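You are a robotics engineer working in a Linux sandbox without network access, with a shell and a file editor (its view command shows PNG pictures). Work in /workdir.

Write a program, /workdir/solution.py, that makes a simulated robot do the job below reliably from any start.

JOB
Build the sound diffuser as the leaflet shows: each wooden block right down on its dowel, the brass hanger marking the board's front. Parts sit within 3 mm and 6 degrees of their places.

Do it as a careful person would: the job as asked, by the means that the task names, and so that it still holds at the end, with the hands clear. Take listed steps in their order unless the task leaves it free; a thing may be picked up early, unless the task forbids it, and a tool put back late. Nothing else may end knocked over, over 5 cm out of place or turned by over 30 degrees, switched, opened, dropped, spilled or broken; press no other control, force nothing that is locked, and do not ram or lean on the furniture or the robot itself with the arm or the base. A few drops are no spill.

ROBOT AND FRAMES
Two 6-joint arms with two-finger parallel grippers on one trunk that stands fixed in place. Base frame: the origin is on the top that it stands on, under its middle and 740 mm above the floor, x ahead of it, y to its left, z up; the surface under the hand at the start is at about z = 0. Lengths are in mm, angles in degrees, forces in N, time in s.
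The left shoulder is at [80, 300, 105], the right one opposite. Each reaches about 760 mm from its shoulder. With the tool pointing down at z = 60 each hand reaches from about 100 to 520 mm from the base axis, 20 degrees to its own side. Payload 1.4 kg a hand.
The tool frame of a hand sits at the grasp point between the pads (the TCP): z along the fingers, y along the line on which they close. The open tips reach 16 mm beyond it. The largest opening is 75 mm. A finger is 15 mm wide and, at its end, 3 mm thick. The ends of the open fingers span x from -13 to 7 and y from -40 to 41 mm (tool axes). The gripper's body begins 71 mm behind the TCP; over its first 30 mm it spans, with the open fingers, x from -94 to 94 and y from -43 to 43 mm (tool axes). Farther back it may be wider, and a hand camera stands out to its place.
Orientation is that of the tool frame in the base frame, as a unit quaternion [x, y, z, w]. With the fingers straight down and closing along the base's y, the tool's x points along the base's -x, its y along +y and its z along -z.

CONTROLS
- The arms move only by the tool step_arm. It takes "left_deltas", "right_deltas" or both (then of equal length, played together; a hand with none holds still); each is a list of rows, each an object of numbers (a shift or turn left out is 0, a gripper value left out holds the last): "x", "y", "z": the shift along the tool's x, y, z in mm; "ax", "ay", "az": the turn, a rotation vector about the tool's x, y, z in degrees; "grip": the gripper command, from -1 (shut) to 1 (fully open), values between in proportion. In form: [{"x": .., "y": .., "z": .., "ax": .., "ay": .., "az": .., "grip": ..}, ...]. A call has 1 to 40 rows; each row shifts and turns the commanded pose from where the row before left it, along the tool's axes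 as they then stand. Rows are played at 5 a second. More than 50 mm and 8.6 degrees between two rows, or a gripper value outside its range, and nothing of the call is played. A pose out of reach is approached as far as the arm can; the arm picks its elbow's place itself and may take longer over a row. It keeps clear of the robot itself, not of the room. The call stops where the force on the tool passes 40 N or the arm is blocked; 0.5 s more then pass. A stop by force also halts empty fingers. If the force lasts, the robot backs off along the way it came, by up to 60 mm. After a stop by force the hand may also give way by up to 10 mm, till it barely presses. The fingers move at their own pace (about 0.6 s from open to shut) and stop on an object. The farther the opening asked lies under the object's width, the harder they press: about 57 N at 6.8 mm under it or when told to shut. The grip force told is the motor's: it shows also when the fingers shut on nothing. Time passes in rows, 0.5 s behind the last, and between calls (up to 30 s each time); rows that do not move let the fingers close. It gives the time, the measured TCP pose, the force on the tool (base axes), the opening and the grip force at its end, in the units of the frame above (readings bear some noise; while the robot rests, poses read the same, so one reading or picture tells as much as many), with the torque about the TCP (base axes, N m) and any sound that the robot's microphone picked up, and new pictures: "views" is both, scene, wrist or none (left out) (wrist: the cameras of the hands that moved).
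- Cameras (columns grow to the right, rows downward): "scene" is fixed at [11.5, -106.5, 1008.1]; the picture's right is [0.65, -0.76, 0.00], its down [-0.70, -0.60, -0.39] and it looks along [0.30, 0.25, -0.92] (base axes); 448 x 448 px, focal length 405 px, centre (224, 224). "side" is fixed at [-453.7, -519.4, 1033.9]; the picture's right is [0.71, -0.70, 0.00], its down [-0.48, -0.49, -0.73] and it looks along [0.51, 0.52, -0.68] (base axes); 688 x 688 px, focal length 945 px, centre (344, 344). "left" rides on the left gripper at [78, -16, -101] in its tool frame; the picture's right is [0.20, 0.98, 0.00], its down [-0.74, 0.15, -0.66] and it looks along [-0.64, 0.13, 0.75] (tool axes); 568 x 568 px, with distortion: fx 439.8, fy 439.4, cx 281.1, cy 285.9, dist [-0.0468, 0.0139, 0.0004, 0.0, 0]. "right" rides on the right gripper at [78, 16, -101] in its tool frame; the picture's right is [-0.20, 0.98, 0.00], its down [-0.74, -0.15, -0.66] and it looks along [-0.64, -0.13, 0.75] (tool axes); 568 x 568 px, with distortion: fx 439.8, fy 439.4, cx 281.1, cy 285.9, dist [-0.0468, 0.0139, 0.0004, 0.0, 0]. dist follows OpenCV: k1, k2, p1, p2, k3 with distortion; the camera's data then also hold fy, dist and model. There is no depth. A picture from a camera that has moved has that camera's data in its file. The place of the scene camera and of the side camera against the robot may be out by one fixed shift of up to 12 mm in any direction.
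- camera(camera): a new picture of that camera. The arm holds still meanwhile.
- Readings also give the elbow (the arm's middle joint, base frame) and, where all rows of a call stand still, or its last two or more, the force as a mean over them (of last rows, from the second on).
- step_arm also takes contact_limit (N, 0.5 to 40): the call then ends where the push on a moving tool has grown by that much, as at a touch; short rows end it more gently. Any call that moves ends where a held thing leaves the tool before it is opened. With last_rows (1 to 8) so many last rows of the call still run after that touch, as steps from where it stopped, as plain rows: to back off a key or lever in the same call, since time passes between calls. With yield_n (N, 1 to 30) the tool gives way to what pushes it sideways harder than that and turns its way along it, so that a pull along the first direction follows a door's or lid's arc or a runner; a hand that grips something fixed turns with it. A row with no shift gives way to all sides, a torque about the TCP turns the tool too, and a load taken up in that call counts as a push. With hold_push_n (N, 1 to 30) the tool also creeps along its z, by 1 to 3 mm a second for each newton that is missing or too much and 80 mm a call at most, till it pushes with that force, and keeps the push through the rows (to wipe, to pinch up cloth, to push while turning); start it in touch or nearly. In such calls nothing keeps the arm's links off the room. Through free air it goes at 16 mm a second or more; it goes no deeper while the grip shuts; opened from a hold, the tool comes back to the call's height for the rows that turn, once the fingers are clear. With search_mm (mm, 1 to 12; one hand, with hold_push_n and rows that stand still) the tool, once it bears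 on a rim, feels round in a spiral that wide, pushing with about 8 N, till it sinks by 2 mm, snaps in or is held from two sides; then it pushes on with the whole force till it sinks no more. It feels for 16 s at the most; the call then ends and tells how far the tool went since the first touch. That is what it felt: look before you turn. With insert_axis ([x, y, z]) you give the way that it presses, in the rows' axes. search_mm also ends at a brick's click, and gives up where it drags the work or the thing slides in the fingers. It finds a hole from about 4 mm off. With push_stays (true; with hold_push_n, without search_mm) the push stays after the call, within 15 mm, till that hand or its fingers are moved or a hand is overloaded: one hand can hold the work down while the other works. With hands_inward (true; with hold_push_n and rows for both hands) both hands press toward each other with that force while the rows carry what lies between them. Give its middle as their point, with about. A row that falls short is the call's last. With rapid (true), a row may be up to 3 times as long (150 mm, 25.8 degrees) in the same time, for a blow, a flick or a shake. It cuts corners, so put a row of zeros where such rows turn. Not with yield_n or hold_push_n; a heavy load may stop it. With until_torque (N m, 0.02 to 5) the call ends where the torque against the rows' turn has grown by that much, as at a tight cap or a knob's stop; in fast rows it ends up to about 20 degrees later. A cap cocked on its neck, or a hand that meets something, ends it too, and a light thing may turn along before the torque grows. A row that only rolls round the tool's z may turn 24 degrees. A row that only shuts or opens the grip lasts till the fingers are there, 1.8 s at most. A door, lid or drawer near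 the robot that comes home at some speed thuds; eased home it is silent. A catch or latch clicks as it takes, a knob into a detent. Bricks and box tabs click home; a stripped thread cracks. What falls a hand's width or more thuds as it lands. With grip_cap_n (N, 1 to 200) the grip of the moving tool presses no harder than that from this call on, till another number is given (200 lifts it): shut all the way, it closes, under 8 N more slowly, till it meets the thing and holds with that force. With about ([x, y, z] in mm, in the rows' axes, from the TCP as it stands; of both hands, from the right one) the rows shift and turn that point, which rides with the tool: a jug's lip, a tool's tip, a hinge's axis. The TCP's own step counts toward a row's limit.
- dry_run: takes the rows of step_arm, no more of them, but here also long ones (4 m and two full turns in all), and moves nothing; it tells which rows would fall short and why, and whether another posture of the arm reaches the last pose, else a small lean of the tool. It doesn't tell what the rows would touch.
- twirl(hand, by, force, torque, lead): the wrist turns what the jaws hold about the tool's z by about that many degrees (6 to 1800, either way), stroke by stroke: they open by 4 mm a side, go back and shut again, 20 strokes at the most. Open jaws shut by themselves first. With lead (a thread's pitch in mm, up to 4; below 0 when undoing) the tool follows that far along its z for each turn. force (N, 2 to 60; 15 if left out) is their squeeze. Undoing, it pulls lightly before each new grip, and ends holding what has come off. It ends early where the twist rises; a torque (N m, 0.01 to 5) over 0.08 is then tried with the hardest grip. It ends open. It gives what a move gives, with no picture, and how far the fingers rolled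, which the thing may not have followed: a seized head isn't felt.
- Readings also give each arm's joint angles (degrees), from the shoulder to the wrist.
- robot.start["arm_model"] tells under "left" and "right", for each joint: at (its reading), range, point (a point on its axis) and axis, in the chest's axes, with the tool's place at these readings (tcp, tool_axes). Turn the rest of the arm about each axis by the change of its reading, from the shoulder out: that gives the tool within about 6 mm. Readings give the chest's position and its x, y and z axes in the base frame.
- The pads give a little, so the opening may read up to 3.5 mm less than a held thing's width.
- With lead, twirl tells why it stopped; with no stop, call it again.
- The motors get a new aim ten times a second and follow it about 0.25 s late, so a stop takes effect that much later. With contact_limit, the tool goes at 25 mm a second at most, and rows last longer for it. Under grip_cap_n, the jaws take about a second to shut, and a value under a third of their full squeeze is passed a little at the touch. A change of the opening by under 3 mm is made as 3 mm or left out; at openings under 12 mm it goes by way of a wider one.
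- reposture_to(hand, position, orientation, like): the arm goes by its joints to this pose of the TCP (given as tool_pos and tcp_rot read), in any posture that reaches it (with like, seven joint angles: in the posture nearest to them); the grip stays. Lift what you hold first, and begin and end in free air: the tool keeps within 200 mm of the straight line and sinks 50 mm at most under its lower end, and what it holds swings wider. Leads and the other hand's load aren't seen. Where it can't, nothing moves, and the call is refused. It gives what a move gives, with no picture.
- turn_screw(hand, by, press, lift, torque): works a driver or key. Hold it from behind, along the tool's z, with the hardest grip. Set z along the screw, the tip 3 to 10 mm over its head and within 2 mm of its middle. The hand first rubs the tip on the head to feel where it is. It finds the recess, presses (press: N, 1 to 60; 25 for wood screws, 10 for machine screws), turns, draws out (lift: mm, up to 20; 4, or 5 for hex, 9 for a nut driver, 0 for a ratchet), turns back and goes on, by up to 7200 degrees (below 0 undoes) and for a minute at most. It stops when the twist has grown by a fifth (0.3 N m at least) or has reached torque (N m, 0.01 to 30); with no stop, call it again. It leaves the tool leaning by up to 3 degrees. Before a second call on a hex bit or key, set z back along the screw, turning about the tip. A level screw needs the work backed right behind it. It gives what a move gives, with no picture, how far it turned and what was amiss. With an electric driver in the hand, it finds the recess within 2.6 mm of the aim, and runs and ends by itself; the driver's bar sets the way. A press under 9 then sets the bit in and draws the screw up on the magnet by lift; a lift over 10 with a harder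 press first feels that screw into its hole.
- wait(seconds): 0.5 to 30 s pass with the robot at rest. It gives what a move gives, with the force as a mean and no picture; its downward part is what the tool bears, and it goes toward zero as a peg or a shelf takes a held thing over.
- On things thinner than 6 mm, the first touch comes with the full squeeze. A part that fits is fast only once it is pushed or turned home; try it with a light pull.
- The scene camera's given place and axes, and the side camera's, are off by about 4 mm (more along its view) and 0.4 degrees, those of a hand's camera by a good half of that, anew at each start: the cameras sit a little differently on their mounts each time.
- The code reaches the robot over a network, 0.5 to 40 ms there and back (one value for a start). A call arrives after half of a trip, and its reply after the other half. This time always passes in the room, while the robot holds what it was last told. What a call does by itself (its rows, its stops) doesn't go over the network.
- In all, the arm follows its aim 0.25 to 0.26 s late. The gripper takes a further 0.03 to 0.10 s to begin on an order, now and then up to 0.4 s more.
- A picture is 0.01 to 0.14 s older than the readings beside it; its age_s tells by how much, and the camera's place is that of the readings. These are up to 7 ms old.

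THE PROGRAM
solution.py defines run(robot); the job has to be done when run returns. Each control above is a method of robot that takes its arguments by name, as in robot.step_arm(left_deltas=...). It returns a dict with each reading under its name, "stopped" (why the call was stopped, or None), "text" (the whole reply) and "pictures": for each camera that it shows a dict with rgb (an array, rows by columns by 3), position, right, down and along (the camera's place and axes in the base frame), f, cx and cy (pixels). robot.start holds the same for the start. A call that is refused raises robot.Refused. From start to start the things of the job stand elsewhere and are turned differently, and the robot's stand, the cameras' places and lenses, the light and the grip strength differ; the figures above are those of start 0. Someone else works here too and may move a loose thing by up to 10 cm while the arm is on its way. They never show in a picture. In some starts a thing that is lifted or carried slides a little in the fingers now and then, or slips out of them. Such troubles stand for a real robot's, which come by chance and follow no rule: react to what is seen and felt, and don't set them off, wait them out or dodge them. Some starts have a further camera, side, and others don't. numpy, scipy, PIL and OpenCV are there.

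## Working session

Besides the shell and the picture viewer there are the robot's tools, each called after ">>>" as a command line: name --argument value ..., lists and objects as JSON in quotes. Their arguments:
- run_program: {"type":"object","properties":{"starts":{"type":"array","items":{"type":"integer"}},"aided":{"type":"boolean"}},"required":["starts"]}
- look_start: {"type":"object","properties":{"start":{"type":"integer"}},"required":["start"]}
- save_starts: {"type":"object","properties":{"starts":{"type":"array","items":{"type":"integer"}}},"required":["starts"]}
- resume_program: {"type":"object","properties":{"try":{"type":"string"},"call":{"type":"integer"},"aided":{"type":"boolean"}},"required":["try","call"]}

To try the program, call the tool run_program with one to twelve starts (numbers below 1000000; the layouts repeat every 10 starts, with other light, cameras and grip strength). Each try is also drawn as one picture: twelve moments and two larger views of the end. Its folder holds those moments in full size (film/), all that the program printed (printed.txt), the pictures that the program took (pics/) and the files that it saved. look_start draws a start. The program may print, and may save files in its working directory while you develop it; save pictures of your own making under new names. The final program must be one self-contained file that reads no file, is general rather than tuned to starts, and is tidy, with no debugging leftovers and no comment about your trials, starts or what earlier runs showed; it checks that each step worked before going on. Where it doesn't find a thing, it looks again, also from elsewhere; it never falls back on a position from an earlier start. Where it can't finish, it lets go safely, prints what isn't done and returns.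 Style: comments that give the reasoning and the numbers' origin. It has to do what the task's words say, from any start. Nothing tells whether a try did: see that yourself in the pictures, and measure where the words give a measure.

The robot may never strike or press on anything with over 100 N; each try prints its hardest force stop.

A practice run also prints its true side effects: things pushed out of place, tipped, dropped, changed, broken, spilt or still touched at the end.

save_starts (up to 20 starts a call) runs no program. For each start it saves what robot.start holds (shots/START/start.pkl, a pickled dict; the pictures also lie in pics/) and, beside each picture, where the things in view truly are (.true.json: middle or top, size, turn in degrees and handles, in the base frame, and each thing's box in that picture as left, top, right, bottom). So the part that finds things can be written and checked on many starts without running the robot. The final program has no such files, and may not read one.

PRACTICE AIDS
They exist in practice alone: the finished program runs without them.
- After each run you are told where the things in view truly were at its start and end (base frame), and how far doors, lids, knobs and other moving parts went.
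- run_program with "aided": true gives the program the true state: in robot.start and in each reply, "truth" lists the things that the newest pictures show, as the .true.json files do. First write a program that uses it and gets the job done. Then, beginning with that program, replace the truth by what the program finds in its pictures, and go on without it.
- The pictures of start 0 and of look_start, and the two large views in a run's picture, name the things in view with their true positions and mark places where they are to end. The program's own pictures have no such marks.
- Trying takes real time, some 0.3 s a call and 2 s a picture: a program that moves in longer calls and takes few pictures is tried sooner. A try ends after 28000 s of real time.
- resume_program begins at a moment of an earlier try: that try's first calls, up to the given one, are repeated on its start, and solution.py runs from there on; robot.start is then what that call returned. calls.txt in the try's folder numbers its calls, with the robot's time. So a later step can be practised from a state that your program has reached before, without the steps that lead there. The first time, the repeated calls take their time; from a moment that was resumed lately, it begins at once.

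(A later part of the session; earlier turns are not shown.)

```bash
cd /workdir; cat src/g_bench.py; cat src/f_arm.py
```

```text
# --------------------------------------------------------------------------------------
# What is known to be on the table, and keeping that up to date
# --------------------------------------------------------------------------------------
LOOSE = spread((2, 2, 0.2), (0.2, 0.2, 3))          # doubt of a block seen before
SEATED = spread(0.3, (0.3, 0.3, 1.5))               # of one on its dowel, against the board
STRAY = spread((1.5, 1.5, 2), 2)                    # of one that lies on the board somehow
BOARD_DOUBT = spread((0.4, 0.4, 0.1), (0.05, 0.05, 0.2))
IN_HAND = ((3, 0.6, 4), (0.6, 6, 0.6))              # the pads fix y, and turns about x and z
TURNED_OVER = pose(about_y(180))
CLUTTER = 20.0              # the height of other work's small parts, which lie on the table too
TOLERANCE = (2.2, 4.5)      # mm and degrees: three quarters of what the job allows


def distinct_best(frames, scores, count):
    """The best-scoring poses that lie 2.5 mm or more from each other."""
    for _ in range(count):
        best = frames[scores.argmax()]
        yield best
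        scores = np.where(length(frames[:, :3, 3] - best[:3, 3]) > 2.5, scores, -np.inf)


def camera_guesses(view, bodies, doubt):
    """Camera poses to start a fit from, and its reaches: as expected, then far from that.

    Most of a camera's error only shifts the picture, and a shift is quickly searched.
    What remains (roll and distance) is tried by draws from the camera's doubt.
    """
    start, middle = view.pose, view.eye + view.pose[:3, 2] * 230
    yield start, (8, 6, 4, 3, 2, 2)
    coarse = view.reduced(3)
    pixel = coarse.project(middle, start)
    slope = np.transpose([coarse.project(middle, nudged(start, 0.01 * step)) - pixel
                          for step in doubt.T]) / 0.01
    gain = doubt @ np.linalg.pinv(slope)

    def aimed(frame, at):
        """The likeliest change of the camera's pose that shows the middle at this pixel."""
        for _ in range(2):
            frame = nudged(frame, gain @ (at - coarse.project(middle, frame)))
        return frame

    def best(frames, at, reach):
        found = []
        for frame in frames:
            coarse.pose = aimed(frame, at)
            score, shift = coarse.best_shift(coarse.samples(bodies), reach)
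            found.append((score, aimed(coarse.pose, at + shift), at + shift))
        return sorted(found, key=lambda entry: -entry[0])

    draws = np.random.default_rng(0).normal(size=(40, 6)) @ doubt.T
    reach = int(np.clip(3.5 * np.linalg.norm(slope, 2), 10, 50))
    for _, frame, at in best([nudged(start, draw) for draw in draws], pixel, reach)[:4]:
        nearby = [frame] + [nudged(frame, 0.6 * draw) for draw in draws[:20]]
        yield best(nearby, at, 4)[0][1], (12, 8, 6, 4, 3, 2, 2)


class Bench:
    def __init__(self, robot):
        self.robot = robot
        self.arms = [Arm(robot, side) for side in ("left", "right")]
        # Till it is found, the board is kept out of sight, under the table.
        self.board, self.board_found = Board(pose(position=-1000 * UP)), False
        self.leaflet = None
        self.blocks = []        # those whose places are known; a held one is not among them
        # For each pixel of the fixed camera: how often it was in sight, and how often bare.
        self.scene, self.times_seen, self.times_bare = View(robot.start["pictures"]["scene"]), 0, 0
        self.place_fixtures()

    def place_fixtures(self):
        """The trunk's foot, collar and mast, and the arms' feet, measured in pictures."""
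        self.fixtures = [Post((0, 0), 50, 45), Post((0, 0), 33, 90), Post((0, 0), 24, 1000)]
        for arm in self.arms:
            self.fixtures += [Post(arm.foot, 42, 140), Plate(arm.foot)]

    def things(self, but=()):
        return [body for body in (self.board, self.leaflet, *self.fixtures, *self.blocks)
                if body and body not in but]

    def seated(self):
        return [block for block in self.blocks if block.cell]

    def loose(self):
        return [block for block in self.blocks if not block.cell]

    def empty_cells(self, colour):
        taken = [block.cell for block in self.seated()]
        return [cell for cell, wanted in self.board.plan.items()
                if wanted == colour and cell not in taken]

    def unfinished(self):
        """The colours that are still to be placed, in the leaflet's order."""
        return [colour for colour in HEIGHT if self.empty_cells(colour)]

    def lacking(self, colour):
        """How many blocks of a colour the plan needs beyond the known ones."""
        known = self.loose() + [arm.load for arm in self.arms if arm.load]
        return len(self.empty_cells(colour)) - sum(block.colour == colour for block in known)

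    def sought(self):
        """The colours of the blocks whose places are not known, the plainest first."""
        return [colour for colour in ("red", "blue", "white", "black") if self.lacking(colour) > 0]

    def all_found(self):
        return self.board_found and self.leaflet and not self.sought()

    # ----- room -----
    def ceiling(self):
        """The height of the tallest thing that the hands may pass over."""
        top = max([block.top() for block in self.blocks] + [HEIGHT["black"]])
        # A block whose place is not known may stand on a dowel's tip, or lie on other blocks.
        return top + DOWEL_TOP * (not self.all_found())

    def clearance(self, points, but=()):
        """The least distance from the points to the table and to anything on it."""
        low, high, least = points.min(0), points.max(0), points[:, 2].min()
        for body in self.things(but):
            if body.distance((low + high) / 2) < length(high - low) / 2 + least:
                least = min(least, body.distance(points).min())
        return least

    def seen_bare(self, points):
        """The share of the overviews that showed the bare table under each of these points."""
        pixels = self.scene.project(points * (1, 1, 0))
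        return View.pick(self.times_bare, pixels) / (View.pick(self.times_seen, pixels) + 0.1)

    def hand_clearance(self, tool, opening, but):
        skin = Fingers(opening).skin()
        points = apply(tool, skin)
        dowels = [cell_middle(cell, DOWEL_TOP - DOWEL_RADIUS) for cell in self.board.plan]
        tips = points[points[:, 2] < DOWEL_TOP + 15]
        to_dowels = length(tips[:, None] - apply(self.board.pose, dowels)).min(initial=np.inf)
        # A hand that leans far brings its body and its camera down near the table.
        palm = points[skin[:, 2] < -50]
        to_clutter = palm[self.seen_bare(palm) < 0.7, 2].min(initial=np.inf)
        return min(self.clearance(points, but), to_dowels - DOWEL_RADIUS, to_clutter - CLUTTER)

    def free_spots(self):
        """Places where a block could be set down, the best for both arms first."""
        spots = lattice(((160, -240), (460, 260)), 20, 0)
        room = room_at(spots + 12 * UP, self.things())
        reach = np.max([length(spots[:, :2] - arm.foot) for arm in self.arms], axis=0)
        bare = self.seen_bare(spots[:, None] + square_ring(22, 0)).mean(1)
        merit, chosen = np.minimum(room, 75) - 0.4 * np.maximum(reach, 360) + 40 * bare, []
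        for index in np.argsort(-merit):
            if room[index] > 45 and all(length(spots[index] - spot) > 35 for spot in chosen):
                chosen.append(spots[index])
        return chosen

    # ----- the whole table -----
    def overview(self, camera):
        """A picture from a fixed camera, with the arms left out."""
        view = View(self.robot.camera(camera=camera)["pictures"][camera])
        view.mask([hull for arm in self.arms for hull in arm.hulls()])
        if camera == "scene":
            shares = view.colour_shares()
            self.times_bare += cv2.blur(shares["table"] + shares["shade"], (5, 5))
            self.times_seen += view.clear.astype(float)
        return view

    def find_kit(self, view):
        """Looks for the board and the leaflet if need be; returns whether both are known."""
        shares = view.colour_shares()
        if not self.board_found:
            self.board_found = find_board(view, shares, self.board, self.seated())
        if not self.leaflet:
            self.leaflet, self.board.plan = read_leaflet(view, shares)
        return self.board_found and self.leaflet

    def find_laid_out(self, view):
        """Finds the blocks as they were laid out: all standing, well apart."""
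        for colour in self.sought():
            self.blocks += find_standing(view, colour, self.lacking(colour), self.things())

    def hints(self, view):
        """Where an overview shows what may be a missing block.  At 14 pixels a block's
        width, it can't tell for sure, nor how the block lies."""
        for colour in self.sought():
            quest, places = Quest(view, colour, self.things()), []
            blocks = [Block(colour, frame) for way in (STANDING, LYING, ANY_WAY)
                      for frame in itertools.islice(quest.guesses(way), 12)]
            for block in sorted(blocks, key=lambda block: -quest.evidence(block, LOOSE, (3, 2))):
                place = block.pose[:3, 3]
                if len(places) < 2 + self.lacking(colour) \
                        and all(length(place - other) > 50 for other in places):
                    places.append(place)
                    yield place

    def moved(self, view):
        """The things that an overview shows to have left their places.

        Where they have not, 0.65 or more of their edges are seen as a rule.
        """
        gone = []
        groups = [[self.board, *self.seated()]] if self.board_found else []
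        for bodies in groups + [[block] for block in self.loose()]:
            copies = [copy.copy(body) for body in bodies]
            for body in copies:
                body.doubt, body.base = (LOOSE, None) if body is copies[0] else (FIXED, copies[0])
            samples = fit(view, FIXED, copies, (3, 2), self.things(but=bodies))
            count, share = samples.support(*copies)
            if bodies[0] is not self.board:
                left = count > 25 and share < 0.4
            else:
                left = count > 100 and share < 0.5 \
                    or count > 500 and not within(copies[0].pose, self.board.pose, 3.5, 2)
            if left:
                gone.append(bodies[0])
        return gone

    def forget(self, bodies):
        self.blocks = [block for block in self.blocks if block not in bodies]
        self.board_found = self.board_found and self.board not in bodies

    # ----- the hands' cameras -----
    def search(self, view):
        """Looks in a hand's picture for the blocks whose places are not known."""
        for colour in self.sought():
            while self.lacking(colour) > 0:
                seats = [self.board.seat(cell) for cell in self.empty_cells(colour)]
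                block = find_anyhow(view, colour, self.things(), seats)
                if not block:
                    break
                self.blocks.append(block)
                self.appraise(view, block)

    def appraise(self, view, block):
        """Notes whether a block sits in its place, or else at which end its hole is."""
        for cell, quarter in itertools.product(self.empty_cells(block.colour), quarters(np.eye(4))):
            if within(block.pose, self.board.seat(cell) @ quarter, *TOLERANCE):
                block.cell, block.quarter, block.base = cell, quarter, self.board
                return
        for end in (block.pose, block.pose @ TURNED_OVER):
            face = end @ pose(position=UP * block.height / 2)
            holed = shows_hole(view, face, self.things(but=[block]))
            if holed is not None:
                block.pose, block.hole_known = end @ TURNED_OVER if holed else end, True

    def measure_load(self, arm, view):
        """Finds how the held block sits in the fingers; returns whether it was seen there."""
        block, tool = arm.load, arm.pose
        prior, block.doubt = tool @ arm.grasp, spread(*IN_HAND, tool[:3, :3])
        # It may have slid or swung between the pads, farther than a fit would follow it.
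        swings = [tool @ pose(about_y(angle)) @ arm.grasp for angle in range(-24, 25, 2)]
        slides = grid(np.arange(-9, 9.1, 0.75), (0,), np.arange(-9, 21.1, 0.75)) @ tool[:3, :3].T
        frames = np.repeat(swings, len(slides), axis=0)
        frames[:, :3, 3] += np.tile(slides, (len(swings), 1))
        block.pose = prior
        scores, fits = view.edge_scores(block, frames, self.things()), []
        for start in (prior, *distinct_best(frames, scores, 3)):
            block.pose = start
            samples = fit(view, FIXED, [block], (5, 3, 2, 2), self.things(), [view.pose, prior])
            # Another start has to do clearly better than the grasp known so far.
            fits.append((samples.support(block)[1] - 0.1 * (start is not prior), block.pose))
        share, frame = max(fits, key=lambda entry: entry[0])
        block.pose = frame if share > 0.45 else prior
        arm.grasp = inverse(tool) @ block.pose
        view.mask([block.corners()])
        return share > 0.45

    def align(self, arm, view, bodies):
        """Fits the camera and the bodies to a hand's picture; returns the best fit's samples."""
        expected, _, covariance = arm.expectation()
        doubt, before = np.linalg.cholesky(covariance), [body.pose for body in bodies]
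        priors = [expected] + [self.board.seat(body.cell) @ body.quarter if body.base else body.pose
                               for body in bodies]
        fits = []
        for start, reaches in camera_guesses(view, bodies, doubt):
            view.pose = start
            samples = fit(view, doubt, bodies, reaches, self.things(but=bodies), priors)
            after = [body.pose for body in bodies]
            fits.append((samples.support(*bodies)[1], samples, view.pose, after))
            for body, frame in zip(bodies, before):
                body.pose = frame
            # Right fits bear out 0.6 to 0.9 of the points, wrong ones seldom 0.45.
            if fits[-1][0] > (0.62 if arm.calibrated else 0.75):
                break
            if arm.calibrated:          # it may be the board that has been pushed a little
                self.board.doubt = RESTING
        share, samples, camera, after = max(fits, key=lambda entry: entry[0])
        if share < (0.45 if arm.calibrated else 0.6):
            view.pose = arm.pose @ arm.mount
            samples.agree[:] = 0
            return samples
        view.pose = camera
        arm.learn(camera, samples.covariance[:6, :6])
        for body, frame in zip(bodies, after):
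            count, support = samples.support(body)
            if body is self.board or body.base or (count > 15 and support > 0.45):
                body.pose = frame
            elif count > 25 and support < 0.2:
                self.forget([body])
        return samples

    def look(self, arm, anchor=None):
        """Takes a picture and fixes the hand against the things in it.

        The anchor, a block or the board, has to be where it is expected.
        """
        view = arm.picture()
        held_as_known = not arm.load or self.measure_load(arm, view)
        blocks = [block for block in self.blocks
                  if block.cell or block is anchor or length(block.pose[:3, 3] - view.eye) < 330]
        self.board.doubt = BOARD_DOUBT
        for block in blocks:
            block.doubt = SEATED if block.cell else STRAY if not block.on_table() else \
                RESTING if block is anchor else LOOSE
        samples = self.align(arm, view, [self.board, *blocks])
        if anchor is self.board:
            count, share = samples.support(self.board, *self.seated())
            if not held_as_known:
                raise Trouble("the block is not seen in the fingers")
            if share < 0.45 and (count > 40 or not arm.load):   # a held block may hide it all
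                raise Trouble("the board is not seen where it was")
        elif anchor and samples.support(anchor)[1] < 0.45:
            self.forget([anchor])
            self.search(view)
            raise Trouble(f"the {anchor.colour} block is not where it was")
        elif anchor:
            self.appraise(view, anchor)
        return view


# --------------------------------------------------------------------------------------
# An arm: where its tool truly is, and how to move it
# --------------------------------------------------------------------------------------
DOWN = np.diag([-1.0, 1.0, -1.0])       # fingers down, the hand's camera on the near side
OPEN = 75.0
SAG = 13.0                  # the command lies about this far above the tool
LIMIT_MARGIN = np.radians(2)
MOST_ROWS = 40              # in one call
LINK_RADIUS = 47.0          # covers the links and their motors in the fixed camera's pictures


def leaning(yaw, lean):
    """A tool's rotation with the fingertips swung forward, away from the hand's camera."""
    return about_z(yaw) @ about_y(-lean) @ DOWN


def rows_through(poses):
    """The rows of step_arm that lead from each of these tool poses to the next."""
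    steps = [twist_between(inverse(here) @ there, np.eye(4))
             for here, there in zip(poses, poses[1:])]
    names = "x", "y", "z", "ax", "ay", "az"
    return [dict(zip(names, np.r_[step[:3], np.degrees(step[3:])].tolist())) for step in steps]


class Arm:
    """The readings come from the motors, so they miss the true pose by degrees.

    A Kalman filter learns 18 errors from the pictures: the joints' zeros, the hand's seat
    on the wrist and the arm's seat in the world.  They explain a look to about SCATTER;
    what they leave of the last look is kept as a residual for the moves that follow it.
    """
    SCATTER = spread(0.7, 0.15)
    PRIOR = linalg.block_diag(np.radians(2) * np.eye(6), spread(2, 0.5),
                              spread((8, 8, 4), (0.7, 0.7, 1)))

    def __init__(self, robot, side):
        self.robot, self.side = robot, side
        self.sign = 1 if side == "left" else -1
        self.chain = Chain(robot.start, side)
        self.errors, self.residual, self.covariance = np.zeros(18), np.zeros(6), None
        self.uncalibrate()
        self.load = self.grasp = None       # the block that it holds, and its pose in the tool
        self.note(robot.start)
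        self.told_mount = inverse(self.reading) @ View(robot.start["pictures"][side]).pose
        self.mount, self.mount_support = self.told_mount, 0
        self.parked = self.shut = False

    def note(self, reply):
        turned = Rotation.from_quat(reply[self.side + "_tcp_rot"]).as_matrix()
        self.reading = pose(turned, reply[self.side + "_tool_pos"])
        self.opening = reply[self.side + "_gripper_width"]

    # ----- calibration -----
    def uncalibrate(self):
        self.covariance, self.calibrated = self.PRIOR @ self.PRIOR.T, False

    def tool_at(self, angles, errors=None):
        """The true pose of the tool when the joints read these angles."""
        errors = self.errors if errors is None else errors
        hand, stand = nudged(np.eye(4), errors[6:12]), nudged(np.eye(4), errors[12:])
        return nudged(stand @ self.chain.tool_at(angles + errors[:6]) @ hand, self.residual)

    def angles_for(self, tool):
        hand = nudged(np.eye(4), self.errors[6:12])
        ideal = inverse(self.stand) @ nudged(tool, -self.residual) @ inverse(hand)
        return self.chain.angles_for(ideal) - self.errors[:6]

    @property
    def stand(self):
        return nudged(np.eye(4), self.errors[12:])

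    @property
    def foot(self):
        """Where the swivel's axis meets the table."""
        return apply(self.stand, self.chain.points[0])[:2]

    @property
    def angles(self):
        return self.chain.angles_for(self.reading)

    @property
    def pose(self):
        return self.tool_at(self.angles)

    def expectation(self):
        """Where the filter puts the camera, how that varies with the errors, and its doubt."""
        residual, self.residual = self.residual, np.zeros(6)
        angles = self.angles
        camera = self.tool_at(angles) @ self.mount
        slope = np.transpose([twist_between(self.tool_at(angles, self.errors + step) @ self.mount,
                                            camera) / 1e-4 for step in 1e-4 * np.eye(18)])
        self.residual = residual
        return camera, slope, slope @ self.covariance @ slope.T + self.SCATTER @ self.SCATTER.T

    def learn(self, camera, covariance):
        """Takes in the camera's pose from a fit whose prior was the expectation."""
        expected, slope, before = self.expectation()
        gain = self.covariance @ slope.T @ np.linalg.inv(before)
        self.errors = self.errors + gain @ twist_between(camera, expected)
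        self.covariance = self.covariance - gain @ (before - covariance) @ gain.T
        self.trust(camera)

    def trust(self, camera):
        self.residual = np.zeros(6)
        self.residual = twist_between(camera @ inverse(self.mount), self.pose)

    def picture(self):
        view = View(self.robot.camera(camera=self.side)["pictures"][self.side])
        if self.mount_support < 0.75 and self.opening > OPEN - 1:
            self.find_fingers(view)
        view.pose = self.pose @ self.mount
        view.mask(Fingers(self.opening).hulls(), self.mount)
        return view

    def find_fingers(self, view):
        """The camera sits some 3 mm off its told place; the open fingers show by how much."""
        fingers = Fingers(OPEN)
        for ahead in range(-10, 11, 2):
            view.pose = self.told_mount @ pose(position=(0, 0, ahead))
            _, shift = view.best_shift(view.samples([fingers]), 24)
            view.pose = view.pose @ pose(position=np.r_[-shift / view.focal * length(view.eye), 0])
            _, share = fit(view, spread(3, 0.3), [fingers], (4, 3, 2, 2),
                           priors=[self.told_mount, fingers.pose]).support(fingers)
            if share > max(0.55, self.mount_support):
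                self.mount, self.mount_support = view.pose, share

    # ----- reach -----
    def slack(self, tool):
        """For each joint, how far it stays from its limits with the tool at this pose."""
        angles, (low, high) = self.angles_for(raised(tool, SAG)), self.chain.limits
        return np.minimum(angles - low, high - angles) - LIMIT_MARGIN

    def objection_to(self, path):
        """The robot halts a hand well short of its own body.  Asks whether it would on this
        path of joint angles; returns its reason, or None."""
        picks = np.linspace(0, len(path) - 1, min(len(path), MOST_ROWS)).round().astype(int)
        rows = rows_through([self.chain.tool_at(path[pick]) for pick in picks])
        text = self.robot.dry_run(**{self.side + "_deltas": rows})["text"]
        return text if "fall short" in text else None

    def leaned_into_reach(self, tool):
        """The wrist can't fold far enough to point straight down when high or far out."""
        for _ in range(6):
            lack = -self.slack(tool)[3]
            if lack <= 0:
                break
            hinge = self.chain.hinge(0, self.angles_for(tool)[0])[:3, :3] @ self.chain.axes[3]
            tool = nudged(tool, np.r_[0, 0, 0, -hinge * (0.6 * lack + 0.004)])
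        return tool

    # ----- moving -----
    def play(self, rows, **options):
        """Returns whether the arm was stopped or fell short."""
        reply = self.robot.step_arm(**{self.side + "_deltas": rows}, **options)
        self.note(reply)
        if self.load and self.opening < min(HEIGHT.values()) - 6:
            self.load = None
            raise Trouble("the block slipped out of the fingers")
        return reply["stopped"] or "out of reach" in reply["text"]

    def rows(self, path, speed):
        """Rows through a path of joint angles, at about speed mm or 6.8 degrees a row.

        The command is offset from the reading by sag and friction.  A path that begins
        at the reading carries that offset along, whatever it is.
        """
        poses = [self.chain.tool_at(angles) for angles in path]
        twists = np.array([twist_between(*pair) for pair in zip(poses[1:], poses)])
        times = np.maximum(length(twists[:, :3]) / speed, np.degrees(length(twists[:, 3:])) / 6.8)
        times = np.cumsum(np.r_[0, times + 1e-6])
        # Starting and ending slowly keeps the soft arm from swinging.  It makes a middle
        # row up to 1.24 times as long, which stays within the robot's 50 mm and 8.6 degrees.
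        count = int(np.ceil(times[-1] * 1.35))
        pace = np.minimum(np.minimum(np.arange(count), np.arange(count)[::-1]) + 1, 3)
        marks = np.interp(np.cumsum(pace) / pace.sum() * times[-1], times, range(len(poses)))
        legs = np.minimum(marks.astype(int), len(twists) - 1)
        return rows_through([poses[0]] + [nudged(poses[leg], twists[leg] * (mark - leg))
                                          for leg, mark in zip(legs, marks)])

    def follow(self, path, speed=40, opening=None, **options):
        """Returns whether the arm was stopped on the way."""
        rows = self.rows(path, speed)
        if opening:
            rows[len(rows) // 2]["grip"] = 2 * opening / OPEN - 1
        return any(self.play(rows[at:at + MOST_ROWS], **options)
                   for at in range(0, len(rows), MOST_ROWS))

    def line(self, goal, start=None, speed=20, **options):
        """Goes straight to the goal.  start is the last aim, if the tool is held off it."""
        start = self.pose if start is None else start
        shares = np.linspace(0, 1, 2 + int(length(twist_between(goal, start)[:3]) / 40))
        return self.follow([self.angles_for(blend(start, goal, share)) for share in shares],
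                           speed, **options)

    def press(self, goal, depths, sunk):
        """Aims ever deeper under the goal till the tool is sunk mm below it.

        The arm is a spring of about 1 N/mm, and friction alone holds it up by as much as
        6 mm.  What it is held up by beyond that is eased off again.
        """
        aim = self.pose
        for depth in depths:
            start, aim = aim, raised(goal, -depth)
            if self.line(aim, start, speed=8):
                return False
            arrived = goal[2, 3] - self.pose[2, 3] > sunk
            if arrived:
                break
        if self.pose[2, 3] - aim[2, 3] > 7:
            self.line(raised(self.pose, -3), aim)
        return arrived

    def settle(self, goal, slop, tries=2, point=np.eye(4), **first_options):
        """Steps toward the goal till a point of the tool is within slop of its place.

        Friction leaves a step about 1 mm off sideways and 2 mm in height.  If the steps
        together lag by over 12 mm, something is in the way, and they are taken back.
        """
        lag = np.zeros(3)
        for attempt in range(tries + 1):
            miss = twist_between(goal @ point, self.pose @ point)
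            if length(miss[:2]) < slop and abs(miss[2]) < slop + 1.2 and length(miss[3:]) < 0.025:
                return True
            if attempt < tries:
                stopped = self.line(goal, **({} if attempt else first_options))
                lag += goal[:3, 3] - self.pose[:3, 3]
                if stopped or length(lag) > 12:
                    self.line(shifted(self.pose, -lag))
                    return False
        return length(miss[:3]) < slop + 2.5

    def grip(self, opening):
        self.shut = opening == 0
        self.play([{"grip": 2 * min(opening, OPEN) / OPEN - 1}])

    def skin(self):
        """Points on the hand and on what it holds, in the tool's frame."""
        points = Fingers(self.opening).skin()
        return np.vstack([points, apply(self.grasp, self.load.skin())]) if self.load else points

    def joints(self, angles):
        """Shoulder, elbow, knuckle, wrist, and the motor that juts out 70 mm ahead of it."""
        chain = self.chain
        links = [self.stand @ link for link in chain.links(angles + self.errors[:6])]
        return np.vstack([*(apply(links[k], chain.points[k]) for k in (1, 2, 3)),
                          apply(links[3], [chain.wrist, chain.wrist + 70 * chain.axes[4]])])

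    def hulls(self):
        """Convex sets of points that cover the arm."""
        shoulder, elbow, knuckle, wrist, motor = self.joints(self.angles)
        limbs = ((shoulder, elbow), (elbow, knuckle), (knuckle, wrist, motor))
        ball = LINK_RADIUS * unit(grid(*[(-1, 0, 1)] * 3))
        return [np.vstack([joint + ball for joint in limb]) for limb in limbs] \
            + [apply(self.pose, self.skin())]
```

```bash
cd /workdir; grep -nE "^#?(22[0-9]|23[0-9]|24[0-9]|25[0-9]|26[0-5])\b" runs/016_start104/trace.txt | cut -c1-260 | head -90; sed -n 225,262p runs/016_start104/calls.txt | cut -c1-200
```

```text
225 262.8 s camera
226 265.5 s dry_run
227 265.6 s dry_run
228 265.6 s dry_run
229 267.1 s step_arm
230 267.1 s camera
231 267.5 s camera
232 268.9 s step_arm
233 270.7 s step_arm
234 272.1 s step_arm
235 272.1 s dry_run
236 274.9 s step_arm
237 274.9 s camera
238 280.3 s dry_run
239 283.6 s step_arm
240 285.2 s step_arm
241 285.2 s dry_run
242 286.5 s step_arm
243 286.5 s camera
244 287.8 s dry_run
245 287.9 s dry_run
246 292.6 s step_arm
247 292.6 s camera
248 293.8 s step_arm
249 294.8 s step_arm
250 295.7 s step_arm
251 296.6 s step_arm
252 296.6 s camera
253 297.0 s dry_run
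254 300.9 s step_arm
255 300.9 s camera
256 322.1 s dry_run
257 322.2 s dry_run
258 326.1 s step_arm
259 326.1 s camera
260 352.2 s dry_run
261 352.2 s dry_run
262 352.3 s dry_run
```

```bash
cd /workdir; head -5 runs/016_start104/trace.txt | cut -c1-250; wc -l runs/016_start104/trace.txt; cat tmp/dev.py | head -120
```

```text
  #2 t2.1 l n7 [280.6 399.8 154.8] F [5.  1.8 2.7] w 74.9   
  #4 t4.1 r n7 [ 280.  -399.4  154.8] F [2.2 0.8 0.2] w 74.9   
  #5 check 
  #5 search 2.4s ['red[147. -72.  23.]', 'red[309. -51.  23.]', 'red[ 270. -124.   23.]', 'blue[313. 298.  34.]', 'blue[417. 289.  34.]', 'blue[403. 228.  34.]', 'blue[458. 231.  34.]', 'white[213. -37.  13.]', 'white[226. 213.  13.]', 'white[236. 30
  #7 t13.3 l n14 [313.  140.2 148.4] F [-1.9  2.2 -1.6] w 74.9   
462 runs/016_start104/trace.txt

# ======== development hooks ========
import pickle, time, traceback, os
np.set_printoptions(precision=1, suppress=True, linewidth=200)
DRY = []; LOG = []; FITS = []; STATES = []; NOTES = []
def yaw_of(frame):
    return np.degrees(np.arctan2(frame[1, 0], frame[0, 0]))


def deg(t): return t * [1, 1, 1, 57.3, 57.3, 57.3]
def draw(view, S, z=1):
    im = cv2.resize((255*(view.rgb[..., ::-1].clip(0, 255)/255)**.7).astype(np.uint8), None, fx=z, fy=z, interpolation=cv2.INTER_CUBIC)
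    for c in cv2.findContours(cv2.resize(view.clear, None, fx=z, fy=z, interpolation=0), cv2.RETR_LIST, cv2.CHAIN_APPROX_SIMPLE)[0]: cv2.polylines(im, [c], True, (255, 128, 0), 1)
    for s in S:
        for u, g in zip(s.pixels, s.agree):
            cv2.circle(im, tuple((((u+.5)*z-.5)*16).round().astype(int)), int(14*z), (0, 255, 0) if g > .4 else (0, 0, 255) if g < .1 else (0, 255, 255), -1, cv2.LINE_AA, 4)
    return im
_print = print; OUT = open('trace.txt', 'w')
def trace(*a): _print(*a, file=OUT, flush=True)
def print(*a, **k): trace('>>>', *a); _print('#%d' % (len(LOG) - 1), *a)
class Spy:
    def __init__(s, robot): s.r = robot; s.start = robot.start; s.Refused = robot.Refused; s.n = 0; s.truth = robot.start.get('truth'); LOG.append(('start', {}, robot.start))
    def __getattr__(s, name):
        def call(**kw):
            s.n += 1; r = getattr(s.r, name)(**kw); LOG.append((name, kw, {k: v for k, v in r.items() if k != 'pictures'}))
            if name == 'dry_run' and 'short' in r['text']: DRY.append(r['text'])
            if r.get('truth'): s.truth = r['truth']
            if name == 'step_arm':
                for side in ('left', 'right'):
                    if side + '_deltas' in kw:
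                        extra = [k for k, v in r.items() if not k.startswith(('left_', 'right_', 'chest', 'stopped')) and k not in ('text', 'time', 'truth', 'pictures') and 'joints allow' not in k]
                        trace('  #%d t%.1f %s n%d' % (s.n, r['time'], side[0], len(kw[side + '_deltas'])), np.array(r[side + '_tool_pos']), 'F', np.array(r[side + '_contact_force']), 'w', r[side + '_gripper_width'], {k: v for k, v in kw.items() if 'deltas' not in k} or '', (r['stopped'] or '')[:70], extra or '')
            return r
        return call
def wrap(cls, name):
    def deco(f):
        old = getattr(cls, name); setattr(cls, name, lambda self, *a, **k: f(old, self, *a, **k))
    return deco
_fit = fit
def fit(view, *a, **k):
    s = _fit(view, *a, **k); FITS.append(s); return s
def state(b, kind, arm=None, anchor=None):
    STATES.append(dict(n=b.robot.n, kind=kind, side=arm and arm.side, anchor='board' if anchor is b.board else None if anchor is None else b.blocks.index(anchor),
        arms=[dict({k: copy.deepcopy(getattr(a, k)) for k in ('errors', 'covariance', 'residual', 'reading', 'opening', 'grasp', 'mount', 'mount_support', 'calibrated')}, load=a.load and a.load.colour) for a in b.arms],
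        board=b.board.pose.copy(), found=b.board_found, plan=b.board.plan, leaflet=b.leaflet and b.leaflet.pose.copy(), blocks=[(k.colour, k.pose.copy(), k.cell, k.quarter) for k in b.blocks], truth=b.robot.truth))
def name(b): return b.colour + str(b.cell or b.pose[:3, 3].round())
@wrap(Bench, 'align')
def _(old, self, arm, view, bodies):
    load = [s for s in FITS if s.bodies == [arm.load]]; FITS.clear(); p = arm.pose; S = old(self, arm, view, bodies); self.last = S
    load = sorted(load, key=lambda s: -s.support(arm.load)[1])[:1]
    trace('  #%d look %d %.2f fits %d' % (self.robot.n, *S.support(*bodies), len(FITS)), 'jump', deg(twist_between(arm.pose, p)),
          *(('load %d %.2f' % load[0].support(arm.load), deg(twist_between(arm.grasp, pose(DOWN)))) if load else ()), *['LOST ' + name(b) for b in bodies[1:] if b not in self.blocks])
    cv2.imwrite('look%03d.jpg' % self.robot.n, draw(view, [S] + load)); FITS.clear(); return S
@wrap(Bench, 'look')
def _(old, self, arm, anchor=None):
    state(self, 'look', arm, anchor); FITS.clear(); was = anchor and anchor.pose
    try: return old(self, arm, anchor)
    finally:
        if isinstance(anchor, Block): trace('     anchor', lie(anchor), '%d %.2f' % self.last.support(anchor), deg(twist_between(anchor.pose, was)))
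@wrap(Bench, 'moved')
def _(old, self, view):
    state(self, 'check'); FITS.clear(); gone = old(self, view); B = [s for s in FITS if isinstance(s.bodies[0], Board)]
    trace('  #%d check' % self.robot.n, ' '.join('%s%d/%.2f' % ((s.bodies[0].colour or 'B__')[2], *s.support(*s.bodies)) for s in FITS), *[deg(twist_between(s.bodies[0].pose, self.board.pose))[[0, 1, 5]] for s in B], *['LOST ' + (name(b) if b is not self.board else 'BOARD') for b in gone])
    if gone: cv2.imwrite('look%03d.jpg' % self.robot.n, draw(view, FITS, 2))
    return gone
def lie(b): return name(b) + ('' if b.upright() else ' ax%s%s%s' % (b.pose[:3, 2].round(2) * 10, '' if b.on_table() else ' stray', ' hk' * b.hole_known))
for _n in ('search', 'find_laid_out'):
    @wrap(Bench, _n)
    def _(old, self, view):
        state(self, 'search'); was = list(self.blocks); t = time.process_time(); old(self, view); new = [b for b in self.blocks if b not in was]
        trace('  #%d search %.1fs' % (self.robot.n, time.process_time() - t), [lie(b) for b in new], 'all' if self.all_found() else 'LACKING')
        if new: cv2.imwrite('found%03d.jpg' % self.robot.n, draw(view, [_fit(view, FIXED, [copy.copy(b)], (2,), self.things([b])) for b in new]))
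@wrap(Planner, 'lookout')
def _(old, self, faces):
    r = old(self, faces); trace('LOOKOUT', faces[0][0], len(faces), r and (r[0].side, r[1][:3, 3], round(yaw_of(r[1] @ pose(DOWN))))); return r
_hole = shows_hole
def shows_hole(view, end, screens):
    r = _hole(view, end, screens)
    if r is not None and (r or end[2, 2] < .9): trace('     hole', r, end[:3, 3], end[:3, 2] * 10)
    return r
@wrap(Arm, 'press')
def _(old, self, goal, depths, sunk):
    before = twist_between(self.pose, goal); r = old(self, goal, depths, sunk); trace('     press', depths, r, deg(before), deg(twist_between(self.pose, goal))); return r
@wrap(Planner, 'next_move')
def _(old, self, colour):
    state(self.bench, 'plan'); t = time.process_time(); DRY.clear(); n = self.bench.robot.n; m = old(self, colour)
    trace('MOVE', lie(m.source.block), m.arm.side, 'lean %.0f lift %.0f ease %.0f %.0f' % (np.degrees(np.arctan2(m.grasp[0, 2], -m.grasp[2, 2])), m.source.lift, m.source.ease, m.target.ease), m.target.cell or (m.target.frame[:3, 3], m.target.frame[2, 2].round()), 'w%.0f cpu %.1f dry %d/%d' % (m.width, time.process_time() - t, len(DRY), self.bench.robot.n - n)); return m
_run = run
def run(robot):
    try: _run(Spy(robot))
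    except Exception: trace(traceback.format_exc()); print('CRASH', traceback.format_exc().splitlines()[-1])
    finally: pickle.dump(LOG, open('log.pkl', 'wb')); pickle.dump(STATES, open('states.pkl', 'wb'))
```

View /workdir/runs/016_start104/film.png

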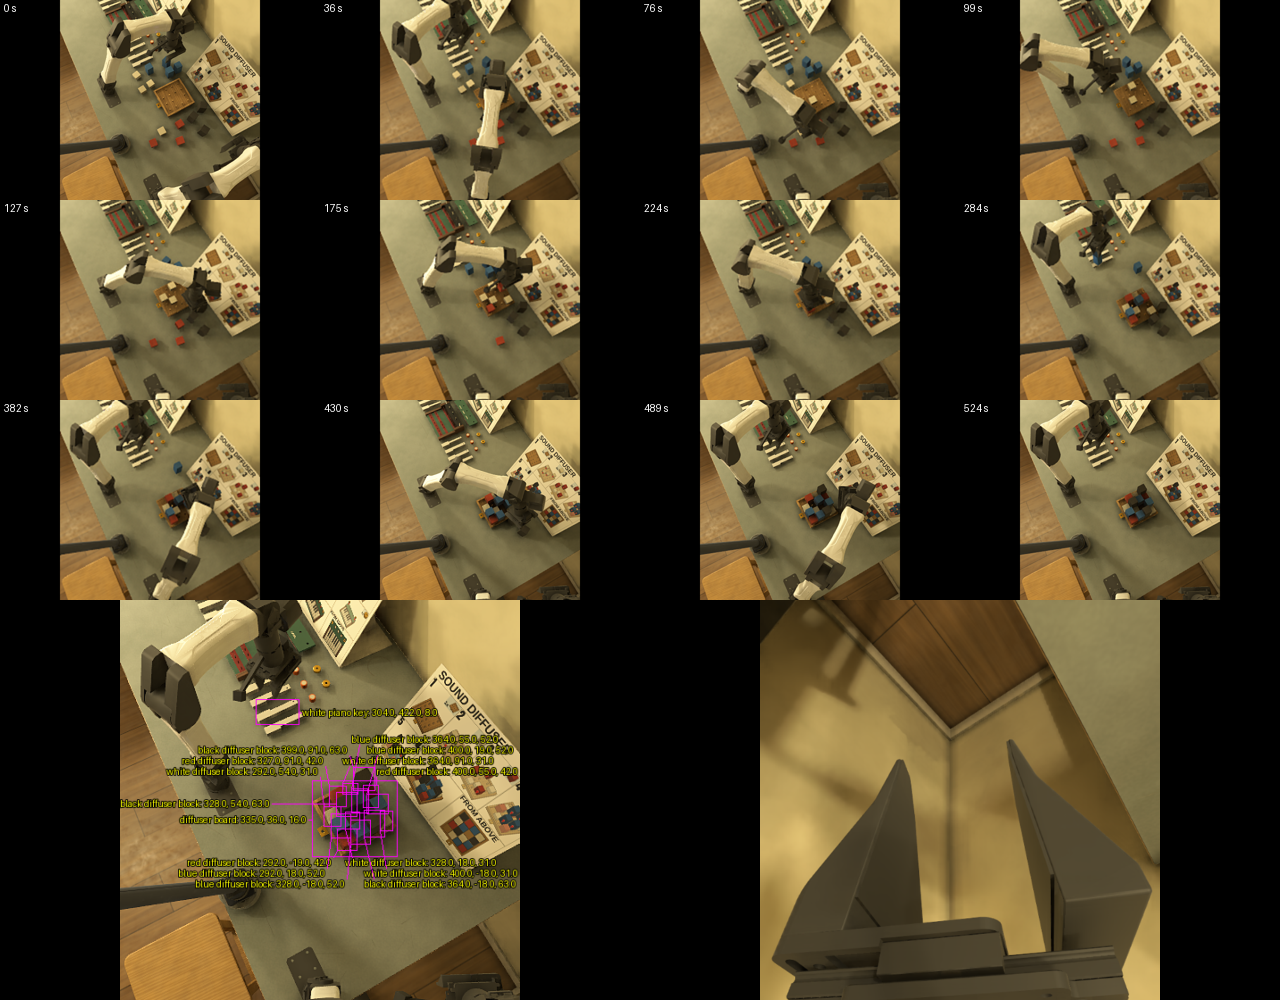

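```bash
cd /workdir; awk '/#19[5-9] |#2[0-6][0-9] /{p=1} /#27[0-9] /{p=0} p' runs/016_start104/trace.txt | cut -c1-260
```

```text
  #195 t232.8 l n3 [305.2  73.2 111.2] F [-3.9  3.7 -3.4] w 46.0   
  #196 look 465 0.81 fits 1 jump [-0.2 -0.2 -0.1  0.   0.  -0. ]
     anchor blue(3, 2) ax[ 0.  -0.2 10. ] stray hk 54 0.95 [-0.   0.1 -0.   0.9  0.2 -0.1]
MOVE blue[417. 290.  34.] left lean 16 lift 36 ease 15 15 (1, 1) w35 cpu 3.2 dry 0/2
  #200 t239.1 l n10 [417.7 293.1 109.3] F [ 2.6 -1.1  2.7] w 50.2   
  #201 look 395 0.73 fits 1 jump [-0.4 -1.  -0.2 -0.1  0.2 -0.1]
     anchor blue[417. 290.  34.] 72 0.85 [-0.3 -0.2  0.1  0.   0.  -0. ]
  #202 check _978/0.79 u24/0.97 u96/0.89 u92/0.90 a111/0.86 a111/0.81 a111/0.83 [-0.1 -0.2 -0.1]
  #203 t240.8 l n2 [418.8 292.1  89.9] F [2.1 0.4 1.3] w 50.2   
  #204 t242.1 l n2 [418.5 292.3  71.8] F [ 1.1 -0.9  0.2] w 50.2 {'contact_limit': 18.0}  
  #205 t243.6 l n1 [418.5 291.9  71. ] F [0.6 1.  1. ] w 34.1   
  #207 t248.0 l n19 [369.7 109.8 145. ] F [ 2.8 -1.4  1.7] w 34.1   
  #208 look 472 0.84 fits 1 jump [-0.3  0.2 -0.   0.1  0.   0. ] load 53 0.88 [ 5.3  0.4 37.  -0.1 16.8 -0.1]
  #209 t249.5 l n1 [368.5 107.8 144.2] F [-1.8  2.1 -0.7] w 34.1   
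  #210 t250.2 l n1 [370.2 107.2 142.6] F [ 0.9 -0.9  0.6] w 34.1   
  #211 t250.9 l n1 [370.  107.4 142.6] F [-0.3 -0.5 -0.4] w 34.1   
  #212 t252.0 l n3 [369.1 108.3 132.3] F [ 1.  -1.8  2.2] w 34.1   
     press (8, 14) True [ 0.7 -0.3  4.5  0.1 -0.4 -0. ] [-0.2  0.7 -5.7  0.3 -0.   0.1]
  #213 t252.7 l n1 [371.8 105.4 124.4] F [-2.6  1.4  0.2] w 34.1   
  #214 t253.4 l n1 [372.5 107.6 121. ] F [-2.5  1.6 -1.7] w 34.1   
  #215 t254.6 l n3 [373.5 107.6 110.6] F [-0.6  0.8  0.7] w 34.1   
     press (8, 14) True [-0.3  0.6  3.9 -0.1  0.   0.3] [ 0.7  0.7 -6.4 -0.   0.  -0.2]
  #216 t255.3 l n1 [372.1 108.8 106.4] F [ 4.9 -4.1  2.3] w 34.1   
  #217 t256.2 l n1 [371.3 107.9 107.1] F [ 5.4 -3.1  1.1] w 34.1   
  #218 t256.9 l n1 [371.7 109.4 107.2] F [ 0.3 -0.1 -2.9] w 34.1   
  #219 look 452 0.80 fits 1 jump [-0.2 -0.9 -0.2  0.   0.  -0.1] load 53 0.89 [ 5.2  0.4 37.  -0.1 16.8 -0. ]
  #220 t258.3 l n1 [372.5 110.6 110.7] F [ 3.8 -3.1  0.8] w 34.1   
  #221 t259.4 l n3 [371.9 110.7  97.3] F [ 1.3 -1.2  0.1] w 34.1   
     press (8, 14) True [0.4 0.  6.3 0.  0.  0. ] [-0.2  0.3 -7.1  0.   0.   0.1]
  #222 t260.4 l n2 [371.7 110.5  90.5] F [ 4.4 -3.1  5. ] w 34.1   
     press (5, 12, 20) True [-0.2  0.3  6.   0.   0.   0.1] [-0.4  0.2 -0.8 -0.2 -0.2 -0. ]
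  #223 t261.7 l n1 [371.3 110.1  90.4] F [ 0.2 -0.6  1. ] w 46.0   
  #224 t262.8 l n3 [373.1 110.5 114.3] F [-1.1  0.  -2.3] w 46.0   
  #225 look 517 0.82 fits 1 jump [ 0.1  0.1  0.5 -0.  -0.1  0. ]
     anchor blue(1, 1) ax[ 0.1  0.  10. ] stray hk 72 0.86 [ 0.1 -0.1 -0.5 -0.1  0.5  0.2]
MOVE blue[403. 228.  34.] left lean 8 lift 46 ease 15 6 (2, 3) w35 cpu 2.2 dry 0/2
  #229 t267.1 l n5 [401.4 227.  110.6] F [ 2.4 -0.7  2.7] w 49.9   
  #230 look 254 0.81 fits 1 jump [ 0.7  0.7  0.2  0.  -0.   0.1]
     anchor blue[403. 228.  34.] 72 0.84 [ 0.3  0.1 -0.   0.   0.   0.2]
  #231 check _993/0.79 u28/0.93 u10/0.90 a111/0.80 a111/0.83 a111/0.76 [-0.5 -0.7 -0. ]
  #232 t268.9 l n2 [400.2 227.2  90.6] F [0.1 0.5 1.3] w 49.9   
  #233 t270.7 l n3 [400.  225.8  58.9] F [-0.4  0.5  0.7] w 49.9 {'contact_limit': 18.0}  
  #234 t272.1 l n1 [400.3 225.3  58.3] F [0.8 0.1 1.6] w 34.3   
  #236 t274.9 l n11 [342.9  64.6 160.2] F [-1.2  4.9 -0.6] w 33.8   
  #237 look 508 0.00 fits 5 jump [0. 0. 0. 0. 0. 0.] load 59 0.58 [-1.8  0.4 25.8 -0.5  9.2  0.1]
>>> Looking again: the board is not seen where it was
  #239 t283.6 l n14 [279.6 371.3 120.9] F [4.7 1.7 2.2] w 33.8   
  #240 t285.2 l n5 [337.2 328.7 169.7] F [3.5 1.5 1.6] w 33.8   
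>>> Looking again: the arm was stopped on its way
  #242 t286.5 l n4 [280.1 400.4 155.1] F [3.7 1.4 2.8] w 33.8   
  #243 check _991/0.27 u96/0.94 a111/0.82 a111/0.83 a111/0.34 [0.1 0.5 0.5] LOST BOARD LOST black[381. -53.  44.]
  #246 t292.6 l n21 [170.1  15.1  84.9] F [-0.9  3.7 -0.9] w 33.8   
  #247 look 108 0.79 fits 1 jump [ 0.5  0.1  0.5  0.  -0.1 -0. ] load 59 0.74 [ 1.7  0.7 46.2 -0.7  8.2  0.3]
  #248 t293.8 l n1 [173.2  13.6  86. ] F [-2.   3.  -1.7] w 33.8   
  #249 t294.8 l n2 [173.5  13.2  84.7] F [ 1.3 -3.8  6.6] w 33.8   
     press (4, 12) True [ 0.5 -0.3  2.2  0.4 -0.2 -0.1] [ 0.8 -0.7  0.9  0.2 -0.   0. ]
  #250 t295.7 l n1 [172.7  14.8  81.4] F [-0.6 -0.5  0.5] w 45.8   
  #251 t296.6 l n2 [174.   13.7  98.7] F [-1.2  0.7 -1.5] w 45.8   
  #252 look 325 0.77 fits 1 jump [-0.6 -0.4 -0.3 -0.   0.  -0.1]
     anchor blue[181.  20.  34.] 72 0.84 [ 0.1  0.1  0.   0.   0.1 -0.1]
  #254 t300.9 l n17 [282.3 402.  157.1] F [2.4 0.1 2.6] w 45.8   
  #255 check _1002/0.78 u96/0.92 a111/0.81 a105/0.83 u96/0.92 [ 0.1 -0.1  0. ]
LOOKOUT [379.1 -65.7  44.5] 1 ('left', array([335.2, -21.9, 155.3]), -45)
  #258 t326.1 l n17 [334.2 -26.8 163.3] F [-3.2  4.3 -1.4] w 74.9   
  #259 look 401 0.72 fits 1 jump [ 0.1  0.9 -0.   0.   0.   0.1]
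  #259 search 22.9s ['black[378. -66.  44.]'] all
MOVE blue[181.  20.  34.] right lean 32 lift 36 ease 15 14 (0, 2) w35 cpu 2.9 dry 2/2
  #263 t356.2 l n17 [280.6 398.3 155.1] F [-0.1  0.2 -1.7] w 74.9   
  #265 t361.6 r n24 [181.2  11.9 108.5] F [2.8 3.7 2.9] w 49.9   
  #266 look 263 0.82 fits 1 jump [ 1.   1.9  0.5  0.  -0.3 -0. ]
     anchor blue[181.  21.  34.] 53 0.90 [-0.4  1.4  0.1 -0.  -0.   0.1]
  #267 check _705/0.79 u96/0.92 a111/0.87 a106/0.85 u0/0.00 a111/0.80 [0.3 0.1 0. ]
  #268 t363.2 r n2 [177.9  12.6  92.3] F [ 0.9 -1.   2.4] w 49.9   
  #269 t364.5 r n2 [178.2  11.6  71. ] F [-0.1  0.2  1.4] w 49.9 {'contact_limit': 18.0}  
```

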